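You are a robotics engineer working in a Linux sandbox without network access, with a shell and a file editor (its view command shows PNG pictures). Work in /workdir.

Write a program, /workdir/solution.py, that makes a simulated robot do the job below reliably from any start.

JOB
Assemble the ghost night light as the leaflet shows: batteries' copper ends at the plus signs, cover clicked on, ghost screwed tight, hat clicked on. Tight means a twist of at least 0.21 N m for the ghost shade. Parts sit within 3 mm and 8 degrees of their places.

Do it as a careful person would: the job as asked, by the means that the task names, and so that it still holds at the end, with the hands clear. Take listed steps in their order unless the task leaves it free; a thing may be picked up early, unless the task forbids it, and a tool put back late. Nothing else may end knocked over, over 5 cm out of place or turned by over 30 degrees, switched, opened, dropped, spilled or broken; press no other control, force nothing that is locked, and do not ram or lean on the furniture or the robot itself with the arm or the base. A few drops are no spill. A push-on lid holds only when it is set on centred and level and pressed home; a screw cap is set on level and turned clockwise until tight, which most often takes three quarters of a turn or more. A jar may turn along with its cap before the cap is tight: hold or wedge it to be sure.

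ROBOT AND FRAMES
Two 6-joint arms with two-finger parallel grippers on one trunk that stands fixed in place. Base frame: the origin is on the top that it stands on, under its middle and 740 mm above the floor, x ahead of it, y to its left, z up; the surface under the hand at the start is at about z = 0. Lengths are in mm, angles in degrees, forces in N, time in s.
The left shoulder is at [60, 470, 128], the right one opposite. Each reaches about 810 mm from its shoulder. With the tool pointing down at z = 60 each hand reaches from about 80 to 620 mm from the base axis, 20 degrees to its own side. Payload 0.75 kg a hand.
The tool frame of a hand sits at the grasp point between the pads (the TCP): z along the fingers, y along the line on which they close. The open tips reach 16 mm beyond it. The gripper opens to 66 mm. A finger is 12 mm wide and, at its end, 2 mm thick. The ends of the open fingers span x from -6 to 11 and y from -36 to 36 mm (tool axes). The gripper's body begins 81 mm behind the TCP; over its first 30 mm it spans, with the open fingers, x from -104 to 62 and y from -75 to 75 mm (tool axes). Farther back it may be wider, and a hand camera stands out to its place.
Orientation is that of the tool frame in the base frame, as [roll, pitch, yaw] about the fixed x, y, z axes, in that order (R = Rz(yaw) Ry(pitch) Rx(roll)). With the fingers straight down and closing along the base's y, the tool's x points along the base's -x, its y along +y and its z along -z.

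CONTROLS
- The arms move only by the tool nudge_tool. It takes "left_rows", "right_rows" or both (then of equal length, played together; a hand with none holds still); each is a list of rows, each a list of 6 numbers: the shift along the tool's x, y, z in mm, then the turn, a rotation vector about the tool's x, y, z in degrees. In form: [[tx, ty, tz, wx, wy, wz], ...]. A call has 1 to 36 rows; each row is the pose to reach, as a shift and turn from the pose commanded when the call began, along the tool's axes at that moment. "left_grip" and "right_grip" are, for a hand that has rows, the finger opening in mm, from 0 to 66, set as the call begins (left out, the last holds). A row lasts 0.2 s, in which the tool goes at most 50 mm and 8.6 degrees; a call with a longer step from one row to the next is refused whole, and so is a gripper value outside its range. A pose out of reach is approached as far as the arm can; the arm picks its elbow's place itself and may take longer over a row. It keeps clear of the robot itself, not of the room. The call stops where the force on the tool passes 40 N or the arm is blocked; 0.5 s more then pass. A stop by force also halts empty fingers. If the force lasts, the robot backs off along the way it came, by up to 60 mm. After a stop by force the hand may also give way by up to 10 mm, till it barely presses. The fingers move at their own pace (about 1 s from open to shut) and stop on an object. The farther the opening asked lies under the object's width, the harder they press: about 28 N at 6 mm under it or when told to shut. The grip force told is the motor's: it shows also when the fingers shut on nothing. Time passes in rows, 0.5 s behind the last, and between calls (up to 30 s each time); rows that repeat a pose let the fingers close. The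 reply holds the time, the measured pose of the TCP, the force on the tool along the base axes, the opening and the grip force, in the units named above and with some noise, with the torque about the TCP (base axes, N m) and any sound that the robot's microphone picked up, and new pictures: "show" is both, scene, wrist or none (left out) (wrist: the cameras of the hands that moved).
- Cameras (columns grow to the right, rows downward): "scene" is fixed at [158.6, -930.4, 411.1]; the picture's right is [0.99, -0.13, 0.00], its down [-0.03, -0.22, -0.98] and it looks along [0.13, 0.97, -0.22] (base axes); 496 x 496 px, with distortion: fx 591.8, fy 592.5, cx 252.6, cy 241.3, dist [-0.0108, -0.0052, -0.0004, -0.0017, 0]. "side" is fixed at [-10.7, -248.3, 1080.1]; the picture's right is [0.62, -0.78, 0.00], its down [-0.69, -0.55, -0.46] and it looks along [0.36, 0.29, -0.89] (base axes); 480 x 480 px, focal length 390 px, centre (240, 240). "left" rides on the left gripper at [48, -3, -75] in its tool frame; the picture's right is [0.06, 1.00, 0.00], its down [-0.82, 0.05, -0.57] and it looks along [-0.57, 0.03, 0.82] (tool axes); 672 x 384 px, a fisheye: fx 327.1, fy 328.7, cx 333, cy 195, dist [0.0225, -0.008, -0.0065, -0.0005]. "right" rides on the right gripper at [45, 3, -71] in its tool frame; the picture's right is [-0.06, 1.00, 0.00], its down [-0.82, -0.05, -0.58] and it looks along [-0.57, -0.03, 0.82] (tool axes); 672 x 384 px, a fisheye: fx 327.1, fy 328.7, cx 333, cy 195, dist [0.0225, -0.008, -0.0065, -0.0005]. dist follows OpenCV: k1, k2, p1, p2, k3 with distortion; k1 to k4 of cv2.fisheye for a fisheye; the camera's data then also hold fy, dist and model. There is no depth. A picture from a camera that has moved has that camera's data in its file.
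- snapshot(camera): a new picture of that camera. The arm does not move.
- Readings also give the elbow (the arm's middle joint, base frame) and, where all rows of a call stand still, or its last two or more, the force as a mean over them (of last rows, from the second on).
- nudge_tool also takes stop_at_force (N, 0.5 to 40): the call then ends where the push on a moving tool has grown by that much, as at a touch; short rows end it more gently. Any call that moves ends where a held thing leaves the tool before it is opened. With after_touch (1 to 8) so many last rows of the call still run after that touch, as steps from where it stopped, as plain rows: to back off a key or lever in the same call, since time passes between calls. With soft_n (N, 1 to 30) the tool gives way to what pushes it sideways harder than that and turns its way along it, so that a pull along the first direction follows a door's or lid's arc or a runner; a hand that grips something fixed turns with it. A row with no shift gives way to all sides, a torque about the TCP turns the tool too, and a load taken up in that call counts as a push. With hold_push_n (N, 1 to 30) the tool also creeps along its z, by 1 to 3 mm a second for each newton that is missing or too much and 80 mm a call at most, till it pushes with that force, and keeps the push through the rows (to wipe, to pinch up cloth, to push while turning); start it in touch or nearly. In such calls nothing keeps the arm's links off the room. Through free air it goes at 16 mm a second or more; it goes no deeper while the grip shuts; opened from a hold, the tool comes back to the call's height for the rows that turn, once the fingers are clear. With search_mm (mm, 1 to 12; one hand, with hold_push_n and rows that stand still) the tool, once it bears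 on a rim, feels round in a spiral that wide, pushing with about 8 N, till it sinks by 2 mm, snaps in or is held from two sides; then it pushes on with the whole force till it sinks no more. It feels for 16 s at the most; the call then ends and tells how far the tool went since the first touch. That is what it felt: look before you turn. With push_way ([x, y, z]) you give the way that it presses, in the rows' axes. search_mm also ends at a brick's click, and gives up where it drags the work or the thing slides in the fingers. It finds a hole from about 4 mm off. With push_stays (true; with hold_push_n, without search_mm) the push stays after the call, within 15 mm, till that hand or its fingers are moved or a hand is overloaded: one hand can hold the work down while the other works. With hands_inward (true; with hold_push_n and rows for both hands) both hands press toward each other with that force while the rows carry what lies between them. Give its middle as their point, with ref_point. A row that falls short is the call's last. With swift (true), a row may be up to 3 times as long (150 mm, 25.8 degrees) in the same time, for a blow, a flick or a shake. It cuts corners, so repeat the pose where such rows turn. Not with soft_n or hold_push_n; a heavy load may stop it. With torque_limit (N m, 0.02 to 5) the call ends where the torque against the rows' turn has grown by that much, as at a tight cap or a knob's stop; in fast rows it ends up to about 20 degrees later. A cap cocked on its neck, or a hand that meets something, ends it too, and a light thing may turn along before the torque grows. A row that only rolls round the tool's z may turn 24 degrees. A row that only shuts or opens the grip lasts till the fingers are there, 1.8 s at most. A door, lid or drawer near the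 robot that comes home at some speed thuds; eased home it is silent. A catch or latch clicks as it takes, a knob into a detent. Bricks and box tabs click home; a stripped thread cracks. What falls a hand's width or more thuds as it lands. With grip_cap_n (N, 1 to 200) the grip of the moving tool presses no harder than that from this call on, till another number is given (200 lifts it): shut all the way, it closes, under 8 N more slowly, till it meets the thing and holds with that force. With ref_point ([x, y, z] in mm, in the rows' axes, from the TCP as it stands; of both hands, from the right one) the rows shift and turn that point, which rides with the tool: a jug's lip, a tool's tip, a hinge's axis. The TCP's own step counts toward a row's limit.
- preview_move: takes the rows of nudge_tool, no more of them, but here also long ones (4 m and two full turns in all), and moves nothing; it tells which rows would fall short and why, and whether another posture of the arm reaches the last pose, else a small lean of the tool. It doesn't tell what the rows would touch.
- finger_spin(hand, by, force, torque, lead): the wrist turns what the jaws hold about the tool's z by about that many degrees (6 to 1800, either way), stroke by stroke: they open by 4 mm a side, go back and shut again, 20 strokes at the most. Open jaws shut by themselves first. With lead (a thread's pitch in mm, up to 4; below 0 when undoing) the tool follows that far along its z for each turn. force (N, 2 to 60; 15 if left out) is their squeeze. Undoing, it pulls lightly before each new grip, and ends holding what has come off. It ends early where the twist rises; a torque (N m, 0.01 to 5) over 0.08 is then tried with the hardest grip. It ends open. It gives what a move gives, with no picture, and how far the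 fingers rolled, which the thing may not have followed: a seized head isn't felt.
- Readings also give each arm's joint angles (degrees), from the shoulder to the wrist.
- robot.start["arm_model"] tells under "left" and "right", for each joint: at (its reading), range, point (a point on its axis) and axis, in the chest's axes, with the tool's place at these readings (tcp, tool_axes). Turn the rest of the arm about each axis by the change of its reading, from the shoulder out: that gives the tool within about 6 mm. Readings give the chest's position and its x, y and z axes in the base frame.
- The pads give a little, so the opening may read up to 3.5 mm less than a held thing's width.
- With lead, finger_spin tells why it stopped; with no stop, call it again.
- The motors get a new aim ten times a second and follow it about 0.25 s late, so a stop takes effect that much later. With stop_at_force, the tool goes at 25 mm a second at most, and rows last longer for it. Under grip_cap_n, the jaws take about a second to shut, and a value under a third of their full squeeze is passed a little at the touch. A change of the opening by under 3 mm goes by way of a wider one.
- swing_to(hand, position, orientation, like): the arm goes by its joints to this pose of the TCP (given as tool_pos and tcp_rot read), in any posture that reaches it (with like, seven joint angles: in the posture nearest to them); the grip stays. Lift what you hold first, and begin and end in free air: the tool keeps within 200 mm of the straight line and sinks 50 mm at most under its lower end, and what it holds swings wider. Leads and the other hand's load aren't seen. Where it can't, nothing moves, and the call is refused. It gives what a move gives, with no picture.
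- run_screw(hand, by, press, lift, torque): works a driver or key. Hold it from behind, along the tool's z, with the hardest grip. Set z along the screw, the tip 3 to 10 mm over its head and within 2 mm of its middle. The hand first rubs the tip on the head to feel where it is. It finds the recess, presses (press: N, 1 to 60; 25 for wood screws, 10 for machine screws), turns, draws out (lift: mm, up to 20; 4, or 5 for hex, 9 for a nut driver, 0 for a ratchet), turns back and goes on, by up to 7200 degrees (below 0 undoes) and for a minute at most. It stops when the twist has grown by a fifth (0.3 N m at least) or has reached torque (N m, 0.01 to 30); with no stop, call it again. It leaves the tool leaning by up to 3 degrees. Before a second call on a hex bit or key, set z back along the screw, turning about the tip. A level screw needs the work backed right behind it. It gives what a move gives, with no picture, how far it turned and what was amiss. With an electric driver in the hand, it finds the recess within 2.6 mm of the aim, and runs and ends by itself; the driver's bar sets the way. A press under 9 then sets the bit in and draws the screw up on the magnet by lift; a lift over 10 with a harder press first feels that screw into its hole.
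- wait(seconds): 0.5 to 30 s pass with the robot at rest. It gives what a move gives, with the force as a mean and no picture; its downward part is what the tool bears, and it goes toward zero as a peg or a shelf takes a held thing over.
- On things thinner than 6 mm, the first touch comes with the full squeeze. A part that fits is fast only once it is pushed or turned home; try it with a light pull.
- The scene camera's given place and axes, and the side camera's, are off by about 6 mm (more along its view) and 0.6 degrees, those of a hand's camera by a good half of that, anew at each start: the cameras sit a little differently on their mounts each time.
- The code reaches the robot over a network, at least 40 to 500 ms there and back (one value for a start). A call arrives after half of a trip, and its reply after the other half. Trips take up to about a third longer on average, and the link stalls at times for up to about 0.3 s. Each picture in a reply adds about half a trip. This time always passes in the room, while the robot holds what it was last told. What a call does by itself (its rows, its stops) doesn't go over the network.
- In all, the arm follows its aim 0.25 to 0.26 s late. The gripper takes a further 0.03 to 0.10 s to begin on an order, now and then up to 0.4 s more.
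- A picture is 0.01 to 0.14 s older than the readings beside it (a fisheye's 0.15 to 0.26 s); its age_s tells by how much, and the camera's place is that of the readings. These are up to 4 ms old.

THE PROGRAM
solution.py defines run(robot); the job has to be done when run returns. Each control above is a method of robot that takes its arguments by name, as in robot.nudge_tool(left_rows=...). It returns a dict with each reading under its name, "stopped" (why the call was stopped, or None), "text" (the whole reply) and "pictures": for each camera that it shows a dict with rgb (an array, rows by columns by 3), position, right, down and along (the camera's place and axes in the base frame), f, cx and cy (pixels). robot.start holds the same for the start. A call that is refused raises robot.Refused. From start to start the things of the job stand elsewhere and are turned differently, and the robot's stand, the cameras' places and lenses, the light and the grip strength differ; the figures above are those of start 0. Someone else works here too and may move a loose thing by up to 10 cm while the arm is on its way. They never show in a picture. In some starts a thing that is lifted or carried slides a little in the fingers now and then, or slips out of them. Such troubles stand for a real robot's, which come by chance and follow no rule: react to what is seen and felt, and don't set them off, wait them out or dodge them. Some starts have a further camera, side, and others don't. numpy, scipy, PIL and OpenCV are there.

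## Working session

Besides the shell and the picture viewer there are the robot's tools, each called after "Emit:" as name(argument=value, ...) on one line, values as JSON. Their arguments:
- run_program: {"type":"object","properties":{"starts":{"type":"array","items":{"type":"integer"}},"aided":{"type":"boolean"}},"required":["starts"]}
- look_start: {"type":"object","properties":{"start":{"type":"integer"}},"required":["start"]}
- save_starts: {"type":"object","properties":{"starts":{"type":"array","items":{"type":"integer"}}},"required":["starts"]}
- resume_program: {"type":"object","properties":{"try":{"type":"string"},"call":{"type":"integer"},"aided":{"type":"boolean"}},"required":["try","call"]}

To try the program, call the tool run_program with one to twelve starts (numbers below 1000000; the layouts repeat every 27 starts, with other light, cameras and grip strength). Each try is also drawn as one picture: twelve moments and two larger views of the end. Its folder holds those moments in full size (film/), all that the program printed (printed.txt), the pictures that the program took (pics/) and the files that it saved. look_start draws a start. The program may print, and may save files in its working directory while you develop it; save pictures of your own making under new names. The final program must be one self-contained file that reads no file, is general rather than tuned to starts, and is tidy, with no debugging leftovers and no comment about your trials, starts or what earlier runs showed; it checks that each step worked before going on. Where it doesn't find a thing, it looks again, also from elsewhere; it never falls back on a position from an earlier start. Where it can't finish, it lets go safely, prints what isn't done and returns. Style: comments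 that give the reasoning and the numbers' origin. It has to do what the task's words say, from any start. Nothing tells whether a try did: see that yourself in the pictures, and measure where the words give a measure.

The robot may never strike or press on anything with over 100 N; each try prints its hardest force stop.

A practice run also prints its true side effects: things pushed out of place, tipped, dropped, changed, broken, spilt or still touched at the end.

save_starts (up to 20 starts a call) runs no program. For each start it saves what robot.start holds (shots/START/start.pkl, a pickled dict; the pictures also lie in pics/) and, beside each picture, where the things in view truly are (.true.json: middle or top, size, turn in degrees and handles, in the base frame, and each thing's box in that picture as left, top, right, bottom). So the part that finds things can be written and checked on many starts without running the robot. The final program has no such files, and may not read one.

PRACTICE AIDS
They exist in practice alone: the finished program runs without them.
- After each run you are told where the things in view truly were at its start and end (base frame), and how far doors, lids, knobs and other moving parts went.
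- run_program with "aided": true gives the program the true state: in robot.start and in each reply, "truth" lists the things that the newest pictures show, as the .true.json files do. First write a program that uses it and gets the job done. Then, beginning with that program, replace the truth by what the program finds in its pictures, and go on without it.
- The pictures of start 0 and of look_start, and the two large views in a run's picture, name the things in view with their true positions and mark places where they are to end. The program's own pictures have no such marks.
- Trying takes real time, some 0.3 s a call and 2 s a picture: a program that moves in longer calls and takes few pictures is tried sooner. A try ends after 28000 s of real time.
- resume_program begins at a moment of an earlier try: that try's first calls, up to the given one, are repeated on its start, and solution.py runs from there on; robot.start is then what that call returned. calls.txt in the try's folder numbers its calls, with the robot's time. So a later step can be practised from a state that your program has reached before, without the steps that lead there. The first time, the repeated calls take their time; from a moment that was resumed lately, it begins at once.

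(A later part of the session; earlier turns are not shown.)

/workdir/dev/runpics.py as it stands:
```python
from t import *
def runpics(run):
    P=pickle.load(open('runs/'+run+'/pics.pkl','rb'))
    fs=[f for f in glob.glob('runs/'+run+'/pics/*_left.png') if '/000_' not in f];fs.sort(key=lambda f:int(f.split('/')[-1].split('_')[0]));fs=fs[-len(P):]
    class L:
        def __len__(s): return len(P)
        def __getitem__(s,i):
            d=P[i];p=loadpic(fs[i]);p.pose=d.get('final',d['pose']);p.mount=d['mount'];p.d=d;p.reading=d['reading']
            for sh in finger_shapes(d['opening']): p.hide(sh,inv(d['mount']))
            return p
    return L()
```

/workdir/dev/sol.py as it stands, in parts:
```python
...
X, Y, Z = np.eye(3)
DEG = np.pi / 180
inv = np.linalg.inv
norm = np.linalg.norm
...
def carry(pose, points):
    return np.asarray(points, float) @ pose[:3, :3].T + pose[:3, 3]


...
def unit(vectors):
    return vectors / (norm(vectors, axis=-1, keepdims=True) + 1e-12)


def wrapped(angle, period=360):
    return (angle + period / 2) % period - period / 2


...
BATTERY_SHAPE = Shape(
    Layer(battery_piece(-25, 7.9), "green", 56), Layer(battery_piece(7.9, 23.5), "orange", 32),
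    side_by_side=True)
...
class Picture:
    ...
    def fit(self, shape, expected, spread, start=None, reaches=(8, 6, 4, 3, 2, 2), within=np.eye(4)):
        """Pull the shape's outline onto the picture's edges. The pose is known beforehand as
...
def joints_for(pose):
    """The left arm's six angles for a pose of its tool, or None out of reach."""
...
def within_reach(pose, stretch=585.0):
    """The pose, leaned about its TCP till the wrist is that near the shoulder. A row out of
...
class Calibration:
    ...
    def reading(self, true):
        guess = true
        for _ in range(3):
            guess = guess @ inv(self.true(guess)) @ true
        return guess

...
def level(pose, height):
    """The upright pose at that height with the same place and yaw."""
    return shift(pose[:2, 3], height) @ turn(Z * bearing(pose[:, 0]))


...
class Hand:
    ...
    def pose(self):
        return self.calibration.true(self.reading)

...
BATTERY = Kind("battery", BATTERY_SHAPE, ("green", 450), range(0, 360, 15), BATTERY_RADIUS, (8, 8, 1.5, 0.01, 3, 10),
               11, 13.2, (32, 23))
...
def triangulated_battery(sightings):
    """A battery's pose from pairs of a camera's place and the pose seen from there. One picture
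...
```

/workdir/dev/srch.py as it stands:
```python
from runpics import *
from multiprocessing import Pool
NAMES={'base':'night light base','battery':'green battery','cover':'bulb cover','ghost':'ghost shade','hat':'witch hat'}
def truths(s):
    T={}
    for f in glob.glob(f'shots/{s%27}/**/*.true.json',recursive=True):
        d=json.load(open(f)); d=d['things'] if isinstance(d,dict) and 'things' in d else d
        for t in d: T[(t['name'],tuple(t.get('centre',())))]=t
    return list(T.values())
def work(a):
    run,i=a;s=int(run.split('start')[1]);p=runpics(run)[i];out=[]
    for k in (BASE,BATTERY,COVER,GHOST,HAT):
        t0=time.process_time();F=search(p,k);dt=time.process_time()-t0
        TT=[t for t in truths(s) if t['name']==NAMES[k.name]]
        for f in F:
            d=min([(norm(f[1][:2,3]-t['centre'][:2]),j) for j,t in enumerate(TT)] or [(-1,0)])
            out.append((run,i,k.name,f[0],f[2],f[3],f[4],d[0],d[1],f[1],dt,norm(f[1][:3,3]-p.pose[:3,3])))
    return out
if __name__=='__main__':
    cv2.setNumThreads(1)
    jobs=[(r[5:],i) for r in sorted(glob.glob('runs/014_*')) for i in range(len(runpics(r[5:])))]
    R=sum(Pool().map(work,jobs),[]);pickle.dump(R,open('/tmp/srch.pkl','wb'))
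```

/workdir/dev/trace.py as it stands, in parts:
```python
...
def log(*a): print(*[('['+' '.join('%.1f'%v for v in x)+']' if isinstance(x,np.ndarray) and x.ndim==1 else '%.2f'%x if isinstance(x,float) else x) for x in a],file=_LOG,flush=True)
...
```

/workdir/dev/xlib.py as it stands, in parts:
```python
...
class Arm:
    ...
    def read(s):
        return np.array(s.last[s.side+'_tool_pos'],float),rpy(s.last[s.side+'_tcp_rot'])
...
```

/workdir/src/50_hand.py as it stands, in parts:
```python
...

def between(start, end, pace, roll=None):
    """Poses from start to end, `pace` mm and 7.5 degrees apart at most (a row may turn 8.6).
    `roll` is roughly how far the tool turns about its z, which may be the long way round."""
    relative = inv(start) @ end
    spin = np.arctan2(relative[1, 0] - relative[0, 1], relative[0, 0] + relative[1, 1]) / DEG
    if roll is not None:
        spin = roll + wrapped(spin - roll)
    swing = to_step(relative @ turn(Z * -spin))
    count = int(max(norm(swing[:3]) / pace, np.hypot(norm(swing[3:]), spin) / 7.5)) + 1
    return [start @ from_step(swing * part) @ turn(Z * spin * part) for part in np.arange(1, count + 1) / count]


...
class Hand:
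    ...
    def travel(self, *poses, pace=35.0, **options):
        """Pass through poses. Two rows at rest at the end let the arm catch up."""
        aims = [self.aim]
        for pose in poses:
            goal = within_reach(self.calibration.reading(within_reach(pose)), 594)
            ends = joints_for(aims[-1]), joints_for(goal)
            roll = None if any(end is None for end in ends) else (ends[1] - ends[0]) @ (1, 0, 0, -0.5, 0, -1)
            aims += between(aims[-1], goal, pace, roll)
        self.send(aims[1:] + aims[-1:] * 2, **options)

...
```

View /workdir/pics/m.png

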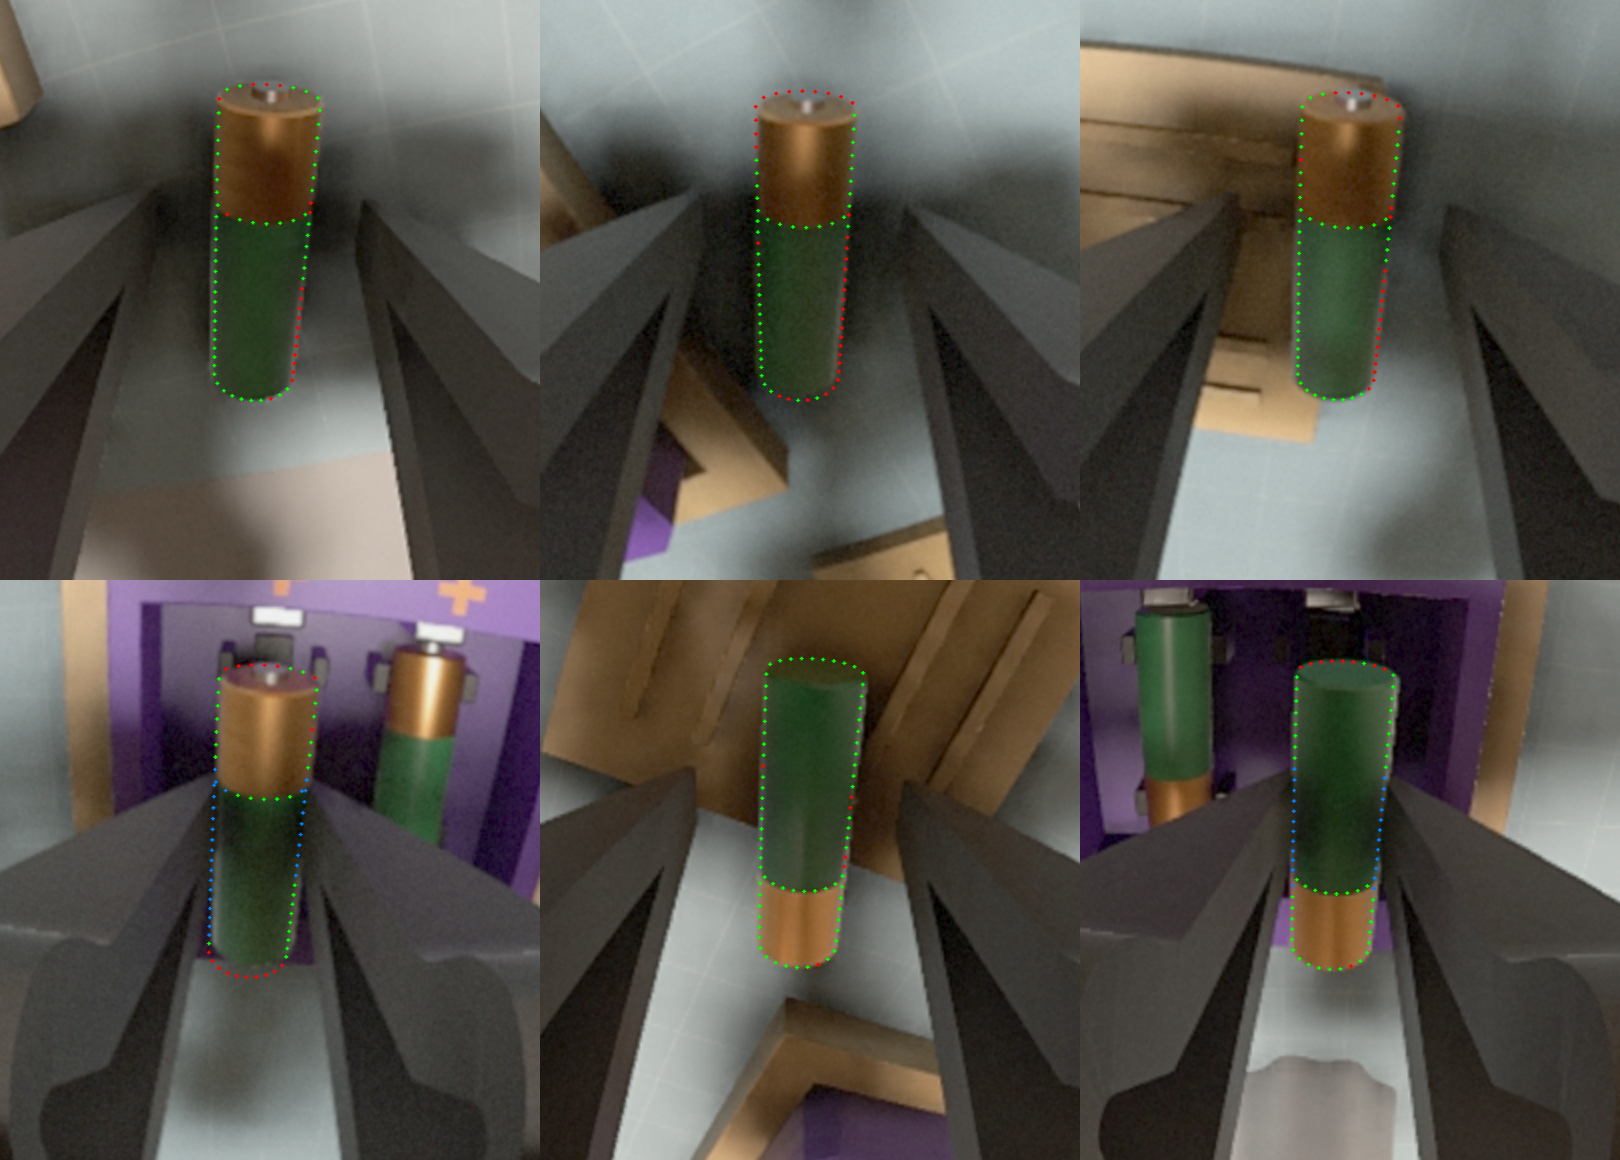

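```bash
cd /workdir && grep -n -B24 -A8 'LOWER battery False' runs/020_start23/log.txt | cut -c1-190 | head -50; grep -n -B16 'LOWER battery True' runs/020_start23/log.txt | cut -c1-190 | head -20
```

```text
216-  #201 t355 nudge [-46.8 -89.2 -16.3 0.3 0.9 -31.3]  @ [375.8 184.9 83.0] F [-7, 6, 0] Mz -0.06 g 12.90  {'hardest press of base, trunk or arm so far': '34 N'}
217-spot 78 BATTERY [0.7 -0.8 0.0 -0.0 -0.0 -0.5] z 72.24 m 0.60 s 0.61 
218-base 78 True [-0.5 0.5 0.0 0.0 0.0 -0.2] 0.99 0.54
219-held [-2.0 -0.7 -11.7 -1.4 0.0 179.5]
220-  #203 t358 nudge [0.4 0.3 23.7 0.2 0.2 -0.8]  @ [377.3 183.1 61.9] F [1, -2, 5] Mz -0.04 g 12.90  {'hardest press of base, trunk or arm so far': '34 N'}
221-spot 79 BATTERY [-0.1 0.0 -0.0 0.0 -0.0 -0.3] z 50.94 m 0.64 s 0.61 
222-base 79 True [-0.4 0.2 0.0 0.0 0.0 -0.0] 0.96 0.50
223-held [-1.9 -0.7 -11.7 -1.4 0.0 179.2]
224-  #205 t360 nudge [-1.1 2.1 14.3 -0.0 -0.1 -0.4]  @ [376.1 184.3 47.0] F [4, -4, 6] Mz 0.00 g 12.90  {'hardest press of base, trunk or arm so far': '34 N'}
225-  #206 t361 nudge [-0.9 1.1 2.0 -0.3 -0.3 0.1]  @ [375.6 184.9 44.2] F [-3, 2, 4] Mz -0.03 g 12.90  {'hardest press of base, trunk or arm so far': '34 N'}
226-  #207 t362 nudge [-0.4 0.7 2.0 -0.2 -0.1 0.3]  @ [375.6 185.0 44.1] F [-1, 2, 6] Mz 0.07 g 12.90  {'hardest press of base, trunk or arm so far': '34 N'}
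227-  #208 t363 nudge [-0.3 0.7 2.0 -0.2 -0.1 0.3]  @ [375.4 185.3 43.3] F [3, -4, 8] Mz 0.06 g 12.90  {'hardest press of base, trunk or arm so far': '34 N'}
228-  #209 t364 nudge [-0.1 0.5 2.0 -0.1 -0.0 0.0]  @ [375.2 185.5 41.8] F [4, -3, 9] Mz 0.04 g 13.10  {'hardest press of base, trunk or arm so far': '34 N'}
229-  #210 t366 nudge [0.0 0.4 2.0 -0.1 0.0 -0.0]  @ [375.0 185.6 39.8] F [0, 0, 8] Mz 0.02 g 13.10  {'hardest press of base, trunk or arm so far': '34 N'}
230-  #211 t367 nudge [0.2 0.2 2.0 -0.1 0.0 -0.0]  @ [374.8 185.7 38.9] F [2, -2, 10] Mz 0.07 g 13.10  {'hardest press of base, trunk or arm so far': '34 N'}
231-  #212 t368 nudge [0.2 0.1 2.0 -0.0 0.1 -0.0]  @ [374.8 185.4 38.0] F [4, -3, 11] Mz 0.05 g 13.10  {'hardest press of base, trunk or arm so far': '34 N'}
232-  #213 t369 nudge [-0.0 0.1 2.0 -0.0 -0.0 0.1]  @ [375.3 183.9 35.8] F [6, -5, 10] Mz 0.05 g 13.10  {'hardest press of base, trunk or arm so far': '34 N'}
233-  #214 t370 nudge [-1.1 0.5 2.0 -0.1 -0.3 -0.0]  @ [375.3 183.9 35.3] F [4, -3, 10] Mz 0.06 g 13.10  {'hardest press of base, trunk or arm so far': '34 N'}
234-  #215 t372 nudge [-1.1 0.5 2.0 -0.1 -0.3 -0.0]  @ [375.4 184.1 34.9] F [6, -7, 15] Mz 0.04 g 13.10  {'hardest press of base, trunk or arm so far': '34 N'}
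235-  #216 t373 nudge [-1.0 0.6 2.0 -0.2 -0.3 -0.0]  @ [375.4 184.1 34.7] F [7, -8, 16] Mz 0.07 g 13.10  {'hardest press of base, trunk or arm so far': '34 N'}
236-  #217 t374 nudge [-1.0 0.6 2.0 -0.2 -0.3 -0.0]  @ [375.4 184.2 34.6] F [4, -6, 15] Mz 0.03 g 13.10  {'hardest press of base, trunk or arm so far': '34 N'}
237-  #218 t375 nudge [-0.9 0.6 2.0 -0.2 -0.3 -0.0]  @ [375.4 184.2 34.4] F [0, -3, 15] Mz 0.05 g 13.10  {'hardest press of base, trunk or arm so far': '34 N'}
238-  #219 t376 nudge [-0.9 0.6 2.0 -0.2 -0.3 -0.0]  @ [375.3 184.2 34.2] F [6, -9, 19] Mz 0.05 g 13.10  {'hardest press of base, trunk or arm so far': '34 N'}
239-  #220 t378 nudge [-0.7 0.1 -15.1 -0.0 -0.0 -0.0]  @ [375.1 184.4 35.0] F [5, -7, -5] Mz 0.04 g 13.10  {'hardest press of base, trunk or arm so far': '34 N'}
240:LOWER battery False [0.4 -1.0 7.8 0.1 0.2 -0.0] [([374.0, 184.0, 21.0], -89.0, 14), ([345.0, 184.0, 19.0], -89.0, 4), ([360.0, 184.0, 16.0], -90.0, 1)]
241-  #221 t381 nudge [0.6 89.0 -8.9 2.8 1.1 31.8]  @ [282.2 192.8 44.1] F [2, -2, 6] Mz 0.13 g 13.10  {'hardest press of base, trunk or arm so far': '34 N'}
242-  #222 t383 nudge [1.8 3.3 21.4 -0.1 -0.0 0.3]  @ [279.5 193.0 24.3] F [4, -2, 9] Mz 0.06 g 13.10  {'hardest press of base, trunk or arm so far': '34 N'}
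243-  #223 t386 nudge [0.0 0.0 0.0 0.0 0.0 -0.0] {'left_grip': 23.0} @ [279.6 193.0 24.3] F [1, -1, 0] Mz 0.01 g 23.20  {'hardest press of base, trunk or arm so far': '34 N'}
244-  #224 t388 nudge [-2.1 -1.2 -70.0 0.0 0.0 -0.0]  @ [275.7 197.7 77.4] F [0, 0, -10] Mz -0.07 g 23.20  {'hardest press of base, trunk or arm so far': '34 N'}
245-TROUBLE in insert_battery the battery didn't snap in
246-  #225 t396 nudge [-64.2 -19.3 -137.2 11.0 5.5 -122.5]  @ [322.4 234.1 218.2] F [0, -2, -6] Mz 0.03 g 23.20  {'hardest press of base, trunk or arm so far': '34 N'}
247-  #226 t397 nudge [0.0 -0.0 0.0 0.0 0.0 -0.0]  @ [322.6 234.0 218.6] F [1, -2, -6] Mz 0.04 g 23.20  {'hardest press of base, trunk or arm so far': '34 N'}
248-  #228 t404 nudge [-15.3 -1.6 -20.6 -47.0 -0.7 173.4]  @ [303.0 237.1 244.7] F [-13, 9, -9] Mz 0.06 g 23.20  {'hardest press of base, trunk or arm so far': '34 N'}
139-base 53 True [-0.1 0.3 0.0 0.0 0.0 -0.0] 0.96 0.50
140-held [-0.1 -0.1 -12.0 -1.0 -0.0 -179.9]
141-  #129 t230 nudge [-0.9 2.6 14.1 -0.3 0.0 0.5]  @ [347.2 181.5 48.0] F [3, -2, 6] Mz 0.09 g 13.10  {'hardest press of base, trunk or arm so far': '34 N'}
142-  #130 t231 nudge [-1.3 0.7 2.0 -0.2 -0.4 0.3]  @ [346.1 182.4 45.7] F [0, -2, 6] Mz 0.05 g 13.10  {'hardest press of base, trunk or arm so far': '34 N'}
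143-  #131 t232 nudge [-0.6 -0.2 2.0 0.0 -0.2 -0.2]  @ [345.8 182.6 43.7] F [1, -2, 5] Mz 0.02 g 13.10  {'hardest press of base, trunk or arm so far': '34 N'}
144-  #132 t234 nudge [-0.4 -0.4 2.0 0.1 -0.2 -0.2]  @ [346.5 183.4 41.5] F [2, -3, 5] Mz 0.02 g 13.10  {'hardest press of base, trunk or arm so far': '34 N'}
145-  #133 t235 nudge [0.3 0.1 2.0 -0.0 0.1 0.2]  @ [346.8 183.2 39.4] F [3, -2, 6] Mz 0.05 g 13.10  {'hardest press of base, trunk or arm so far': '34 N'}
146-  #134 t236 nudge [0.1 0.4 2.0 -0.1 0.0 -0.0]  @ [346.9 183.4 38.6] F [4, -4, 8] Mz 0.10 g 13.10  {'hardest press of base, trunk or arm so far': '34 N'}
147-  #135 t237 nudge [0.3 0.5 2.0 -0.1 0.1 -0.0]  @ [346.6 182.9 37.3] F [0, 0, 9] Mz -0.01 g 13.10  {'hardest press of base, trunk or arm so far': '34 N'}
148-  #136 t238 nudge [-0.1 0.2 2.0 -0.1 -0.1 -0.1]  @ [346.6 182.4 34.0] F [3, -2, 6] Mz 0.00 g 13.10  {'hardest press of base, trunk or arm so far': '34 N'}
149-  #137 t240 nudge [-0.5 0.3 2.0 -0.1 -0.2 -0.1]  @ [346.5 182.7 32.7] F [-1, 0, 6] Mz -0.02 g 13.10  {'hardest press of base, trunk or arm so far': '34 N'}
150-  #138 t241 nudge [-0.3 0.2 2.0 -0.1 -0.1 -0.1]  @ [346.4 182.8 32.1] F [-1, 2, 7] Mz -0.05 g 13.10  {'hardest press of base, trunk or arm so far': '34 N'}
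151-  #139 t242 nudge [0.1 0.0 2.0 0.0 0.0 -0.0]  @ [346.6 182.4 31.3] F [0, 1, 9] Mz 0.04 g 13.10  {'hardest press of base, trunk or arm so far': '34 N'}
152-  #140 t243 nudge [0.1 0.0 2.0 0.0 0.0 -0.0]  @ [346.3 182.6 28.9] F [1, -1, 10] Mz 0.00 g 13.10  {'hardest press of base, trunk or arm so far': '34 N'}
153-  #141 t244 nudge [0.1 0.0 2.0 0.0 0.0 -0.0]  @ [346.4 182.5 28.6] F [1, 0, 13] Mz -0.01 g 13.10  {'heard': 'snap', 'hardest press of base, trunk or arm so far': '34 N'}
154-  #142 t246 nudge [-0.2 -0.0 -4.5 0.0 0.0 -0.0]  @ [346.4 182.5 28.5] F [1, -1, 7] Mz -0.01 g 13.10  {'hardest press of base, trunk or arm so far': '34 N'}
155:LOWER battery True [0.1 -0.6 0.8 0.5 -0.1 0.2] [([277.0, 193.0, 7.0], -119.0, 0), ([346.0, 183.0, 18.0], -90.0, 13), ([361.0, 183.0, 15.0], -90.0, 0)]
```

```bash
cd /workdir && cat dev/y3.py; cut -c1-200 dev/state.py; cat dev/x9.py | head -22; head -5 runs/020_start23/calls.txt | cut -c1-200; ls runs/020_start23 runs/018_start7
```

```text
def run(robot):
    R=Spy(robot);T=lambda:tr(R,'ghost','cover','base')
    def go(*s,n=3): return R.nudge_tool(left_rows=[list(s)]*n)
    R.snapshot(camera='scene')
    R.nudge_tool(left_rows=[[0,0,j*5/90,0,0,j*5] for j in range(1,10)]);log('>',T())
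    for lim in (.03,.07,.12,.17,.21,.25):
        r=R.nudge_tool(left_rows=[[0,0,0,0,0,j] for j in range(1,34)],torque_limit=lim);y=T()[1][1]
        log('> lim',lim,(r['stopped'] or '')[:18],r['left_moment'],r['left_joint angles'][-1],T(),r.get('heard'))
        R.nudge_tool(left_rows=[[0,0,0,0,0,(y-27)*j/8] for j in range(1,9)])
    go(0,0,10,0,0,0);M=[]
    for k in range(1,30):
        r=go(0,0,0,0,0,2);M.append((int(T()[1][1]),r['left_moment'][2]))
        if 'heard' in r or M[-1][1]>.75:break
    log('>',M,r.get('heard'),r['left_ft_force'],r['left_moment'],T())
import base64
STATE=_pk.loads(base64.b64decode('gASVMhQAAAAAAAB9lCiMBmVycm9yc5SMFm51bXB5Ll9jb3JlLm11bHRpYXJyYXmUjAxfcmVjb25zdHJ1Y3SUk5SMBW51bXB5lIwHbmRhcnJheZSTlEsAhZRDAWKUh5RSlChLAUsVhZRoBYwFZHR5cGWUk5SMAmY4lImIh5
def pivot(H,d,dz=0,yaw=0):
    arm=H.aim[:3,2]*HAND;d=np.r_[d[:2],0];w=np.cross(arm,d)/HAND**2
    return np.r_[np.cross(w,arm)+(0,0,dz),w/DEG+(0,0,yaw)]
def main(robot):
    H=Hand(robot);rng=np.random.default_rng(1);R={}
    for k in range(8):
        c=np.array([(311,183,130),(361,183,130),(200,250,130),(250,30,130)][k%4])+rng.uniform(-10,10,3);c[2]=rng.uniform(125,140);hd=rng.uniform(-150,50)
        G=tool_pose(c,hd)
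        for S in range(4):
            H.travel(shift(rng.uniform(-20,0),rng.uniform(0,20),60)@G,raised(G,30));E=[]
            H.nudge(gap(raised(G,12),H.pose));H.nudge(gap(G,H.pose))
            for it in range(6):
                m=gap(G,H.pose);E.append(m)
                if norm(m[:2])<.4: break
                if S==0: H.nudge(m)
                if S==1: H.nudge(m*(.6,.6,0,0,0,.6))
                if S==2: H.nudge(pivot(H,m,0,m[5]))
                if S==3: H.nudge(pivot(H,m,2.5*(it==0),m[5]))
            e=gap(G,H.pose);robot.wait(seconds=1.5);H.send([H.aim]);R.setdefault(S,[]).append((len(E),norm(E[0][:2]),norm(e[:2]),e[2],norm(e[3:5]),norm((gap(G,H.pose)-e)[:2]),(gap(G,H.pose)-e)[2]))
    np.set_printoptions(precision=2)
    for S in R: log('S',S,np.mean(R[S],0),np.max(np.abs(R[S]),0))
1 2.8 s nudge_tool
2 6.5 s nudge_tool
3 6.8 s snapshot
4 9.5 s nudge_tool
5 9.8 s snapshot
runs/018_start7:
calls.txt
film
film.png
log.txt
pics
printed.txt
solution.py

runs/020_start23:
calls.txt
film
film.png
log.txt
pics
pics.pkl
printed.txt
solution.py
```

```bash
cd /workdir && cat > dev/bz.py <<'E'
from srch import *
import re
def seqs(run):
    L=open('runs/'+run+'/log.txt').read().split('\n');out=[];cur=None;prev=[]
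    for l in L:
        m=re.match(r'spot (\d+) BATTERY',l)
        if m:
            i=int(m.group(1));prev.append(i)
            if cur is not None:
                cur.append(i)
                if len(cur)==6: out.append(cur);cur=None
        if l.startswith('TRI'): cur=prev[-2:]
        if l.startswith('TROUBLE'): cur=None
    return out
def work(a):
    run,seq=a;P=runpics(run);ps=[P[i] for i in seq];F=[[f for f in p.d['fits'] if f[0]=='BATTERY_SHAPE'][-1][2] for p in ps]
    W=ps[-1].pose@F[-1];tt=[t for t in truths(int(run.split('start')[1])) if 'batt' in t['name'] and norm(W[:2,3]-t['centre'][:2])<15]
    o='%s true %s |'%(run,(tt[0]['centre'][2],tt[0]['tilt']) if tt else '?')
    sol.BATTERY_RADIUS=-99
    S=[];Z=[]
    for p,f in zip(ps,F):
        g=p.fit(BATTERY_SHAPE,f,(8,8,8,.01,8,10),reaches=(5,4,3,2,2));S.append((p.pose[:3,3],p.pose@g.pose))
        fl=inv(p.pose)@level(p.pose@f,(p.pose@f)[2,3]);h=p.fit(BATTERY_SHAPE,fl,(8,8,8,.01,.01,10),reaches=(5,4,3,2,2));Z.append((p.pose@h.pose)[2,3])
    zt=lambda T:'%.1f/%.1f'%(T[2,3],np.arcsin(T[2,0])/DEG)
    return o+' st '+zt(triangulated_battery(S[:2]))+' all '+zt(triangulated_battery(S))+' free '+' '.join(zt(s[1]) for s in S[3:])+' flat '+str(np.round(Z,1))+' m %.2f'%g.match+' dir %d'%np.sign(F[-1][1,0])
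if __name__=='__main__':
    cv2.setNumThreads(1)
    jobs=[(r[5:],s) for pre in sys.argv[1:] for r in sorted(glob.glob('runs/%s*'%pre)) for s in seqs(r[5:])[:4]]
    for o in Pool().map(work,jobs):print(o)
E
./py dev/bz.py 019 020
```

```text
020_start2 true (7.0, 0) | st 7.4/0.5 all 7.1/-0.5 free 6.9/1.2 6.8/0.6 7.1/1.0 flat [2.  3.5 5.2 6.3 6.5 6. ] m 0.78 dir -1
020_start2 true (13.0, 11) | st 13.6/0.9 all 13.8/3.5 free 10.2/2.8 12.4/1.4 12.7/2.7 flat [ 8.4  8.4 12.3 13.  12.8 13.3] m 0.96 dir 1
020_start23 true (7.0, 0) | st 9.9/0.1 all 8.7/-0.3 free 6.4/1.0 6.3/0.5 7.4/1.1 flat [0.2 1.  1.3 5.9 6.1 6.7] m 0.67 dir -1
020_start23 true (7.0, 0) | st 9.6/-0.2 all 8.1/-0.0 free 5.7/0.4 6.2/0.5 5.5/-0.5 flat [0.6 1.7 4.3 5.6 6.  5.6] m 0.75 dir -1
020_start23 true (7.0, 0) | st 10.7/-1.7 all 8.8/-0.2 free 6.6/0.3 5.3/-0.2 5.7/-0.4 flat [1.4 2.  2.  6.2 5.4 5.5] m 0.75 dir -1
020_start23 true (13.0, 11) | st 12.3/0.5 all 12.3/-0.9 free 10.6/0.3 10.2/-0.4 10.0/-0.6 flat [ 7.2  5.1  5.9 10.4 10.5 10.4] m 0.68 dir -1
020_start26 true (7.0, 0) | st 8.1/-1.0 all 7.7/0.4 free 2.3/3.3 6.8/0.5 7.5/-0.9 flat [ 2.1  2.4 -0.1  4.8  6.9  7.2] m 0.65 dir 1
020_start26 true ? | st 8.7/-1.3 all 7.2/-2.0 free 6.9/0.8 8.1/1.9 9.1/2.1 flat [0.1 2.6 3.4 6.3 6.6 8.1] m 0.79 dir -1
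020_start6 true (7.0, 0) | st 7.2/-1.9 all 7.7/0.2 free 4.5/1.2 4.2/1.5 7.8/-1.1 flat [3.8 1.5 3.  5.7 5.1 7.5] m 0.70 dir 1
020_start6 true (7.0, 0) | st 6.7/-0.8 all 8.0/3.3 free 3.1/1.8 4.0/1.4 6.5/0.4 flat [-0.8  0.5  3.4  4.1  4.3  6.6] m 0.78 dir 1
```

```bash
cd /workdir && cat > dev/bz2.py <<'E'
from bz import *
def joint(S,lat=.004,ax=.0012,dep=.02,fl=.25):
    # S: (eye,pose); unknown ends
    E=[]
    for end in (-25*X,8*X,25*X):
        A=np.zeros((3,3));b=np.zeros(3)
        for eye,p in S:
            q=carry(p,end);d=norm(q-eye);r=unit(q-eye);l=unit(np.cross(r,p[:3,0]));a=np.cross(r,l)
            W=np.outer(r,r)/(dep*d*d/100)**2+np.outer(l,l)/((lat*d)**2+fl**2)+np.outer(a,a)/((ax*d)**2+fl**2);A+=W;b+=W@q
        E.append(np.linalg.solve(A,b))
    return '%.1f/%.1f'%((E[0][2]+E[2][2])/2,np.arcsin(unit(E[2]-E[0])[2])/DEG)
def work(a):
    run,seq=a;P=runpics(run);ps=[P[i] for i in seq];F=[[f for f in p.d['fits'] if f[0]=='BATTERY_SHAPE'][-1][2] for p in ps]
    W=ps[-1].pose@F[-1];tt=[t for t in truths(int(run.split('start')[1])) if 'batt' in t['name'] and norm(W[:2,3]-t['centre'][:2])<15]
    o='%s true %s |'%(run,(tt[0]['centre'][2],tt[0]['tilt']) if tt else '?')
    S=[]
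    for p,f in zip(ps,F):
        g=p.fit(BATTERY_SHAPE,f,(8,8,8,.01,8,10),reaches=(5,4,3,2,2));S.append((p.pose[:3,3],p.pose@g.pose))
    return o+' nodepth '+' '.join(joint(S[:n],dep=1) for n in (2,4,5,6))+' depth '+' '.join(joint(S[:n]) for n in (2,3,4,5,6))
if __name__=='__main__':
    cv2.setNumThreads(1)
    jobs=[(r[5:],s) for pre in sys.argv[1:] for r in sorted(glob.glob('runs/%s*'%pre)) for s in seqs(r[5:])[:4]]
    for o in Pool().map(work,jobs):print(o)
E
./py dev/bz2.py 020; grep -h "FETCHED batt" runs/020_start23/log.txt | head -2;  ./py -c "
from srch import *
for s in (2,6,23,26): print(s,[(t['centre'],t['tilt'],t.get('size')) for t in truths(s) if 'batt' in t['name']])"
```

```text
020_start2 true (7.0, 0) | nodepth 7.5/0.4 6.9/-1.4 7.0/-1.7 6.5/-1.9 depth 6.6/0.3 5.8/-0.6 6.9/-0.7 7.0/-0.9 6.9/-0.5
020_start2 true (13.0, 11) | nodepth 13.6/0.8 16.5/2.2 14.0/4.0 13.1/6.0 depth 12.6/0.5 14.1/4.3 14.4/4.5 13.2/4.4 12.9/5.0
020_start23 true (7.0, 0) | nodepth 9.9/0.2 8.4/-1.3 7.8/-1.6 7.3/-2.2 depth 8.2/-0.0 10.3/-3.2 7.5/-2.1 7.1/-1.9 7.2/-1.5
020_start23 true (7.0, 0) | nodepth 8.9/0.2 8.1/-0.4 6.9/-1.4 6.8/-1.6 depth 7.4/-0.4 8.9/-1.9 7.0/-1.6 6.4/-1.6 6.4/-1.7
020_start23 true (7.0, 0) | nodepth 10.6/-1.5 8.1/-1.8 7.7/-1.1 7.5/-0.9 depth 9.0/-1.5 9.4/-3.3 7.3/-2.5 6.9/-1.8 6.8/-1.7
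020_start23 true (13.0, 11) | nodepth 12.2/0.4 13.0/-1.1 12.5/-1.6 11.9/-2.0 depth 11.1/0.4 13.0/-1.3 11.9/-2.1 11.6/-2.3 11.2/-2.4
020_start26 true (7.0, 0) | nodepth 8.1/-1.0 10.4/-1.9 8.3/0.9 6.8/2.1 depth 7.0/-0.5 9.0/0.8 8.0/1.7 7.1/2.4 6.7/1.7
020_start26 true ? | nodepth 8.9/-0.8 7.3/-1.9 6.0/-3.3 5.9/-4.1 depth 7.5/-0.7 8.8/-1.0 6.9/-2.0 6.7/-1.3 7.2/-0.6
020_start6 true (7.0, 0) | nodepth 7.0/-1.4 8.3/0.4 8.5/-0.2 7.2/2.0 depth 6.0/-1.2 7.8/1.5 6.7/2.3 6.6/2.5 6.8/1.7
020_start6 true (7.0, 0) | nodepth 6.9/0.4 9.9/2.3 9.3/2.9 7.6/5.4 depth 5.3/-0.3 8.4/5.9 7.4/5.4 6.9/5.6 6.7/4.9
FETCHED battery [-0.7 0.0 -12.0 -1.0 -0.4 -180.0] [([277.0, 193.0, 7.0], -119.0, 0), ([261.0, 351.0, 49.0], -174.0, 14)]
FETCHED battery [-1.1 0.0 -11.7 1.4 0.3 -180.0] [([273.0, 199.0, 37.0], -121.0, 23), ([345.0, 183.0, 18.0], -89.0, 4)]
2 [([288.0, 287.0, 13.0], 11, [50.0, 14.0, 15.0]), ([274.0, 100.0, 7.0], 0, [50.0, 14.0, 15.0])]
6 [([299.0, 289.0, 14.0], 5, [50.0, 14.0, 15.0]), ([242.0, 203.0, 7.0], 0, [50.0, 14.0, 15.0])]
23 [([277.0, 193.0, 7.0], 0, [50.0, 14.0, 15.0]), ([268.0, 345.0, 13.0], 11, [50.0, 14.0, 15.0])]
26 [([234.0, 257.0, 10.0], 7, [50.0, 14.0, 15.0]), ([338.0, 93.0, 7.0], 0, [50.0, 14.0, 15.0])]
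```

```bash
cd /workdir && python3 - <<'E'
import re
def sub(f,a,b,n=1):
    s=open(f).read();assert a in s,(f,a);open(f,'w').write(s.replace(a,b,n))
# ---- hand: route
sub('src/50_hand.py','''def between(start, end, pace, roll=None):
    """Poses from start to end, `pace` mm and 7.5 degrees apart at most (a row may turn 8.6).
    `roll` is roughly how far the tool turns about its z, which may be the long way round."""
    relative = inv(start) @ end
    spin = np.arctan2(relative[1, 0] - relative[0, 1], relative[0, 0] + relative[1, 1]) / DEG
    if roll is not None:
        spin = roll + wrapped(spin - roll)
''','''def between(start, end, pace):
    """Poses from start to end, `pace` mm and 7.5 degrees apart at most (a row may turn 8.6).
    The tool rolls the long way round where the last joint's stop is in the short one."""
    relative = inv(start) @ end
    spin = np.arctan2(relative[1, 0] - relative[0, 1], relative[0, 0] + relative[1, 1]) / DEG
    ends = joints_for(start), joints_for(end)
    if all(joints is not None for joints in ends):
        roll = (ends[1] - ends[0]) @ (1, 0, 0, -0.5, 0, -1)
        spin = roll + wrapped(spin - roll)
''')
sub('src/50_hand.py','''            goal = within_reach(self.calibration.reading(within_reach(pose)), 594)
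            ends = joints_for(aims[-1]), joints_for(goal)
            roll = None if any(end is None for end in ends) else (ends[1] - ends[0]) @ (1, 0, 0, -0.5, 0, -1)
            aims += between(aims[-1], goal, pace, roll)
''','''            aims += between(aims[-1], within_reach(self.calibration.reading(within_reach(pose)), 594), pace)
''')
E
grep -n "between(" src/*.py
```

```text
src/50_hand.py:19:def between(start, end, pace):
src/50_hand.py:103:            aims += between(aims[-1], within_reach(self.calibration.reading(within_reach(pose)), 594), pace)
src/50_hand.py:108:        aims = between(self.aim, within_reach(moved(self.aim, np.asarray(step, float)), 594), pace)
src/50_hand.py:149:        poses = between(start, tool_pose((320, -420, 240), 0), 45)
```

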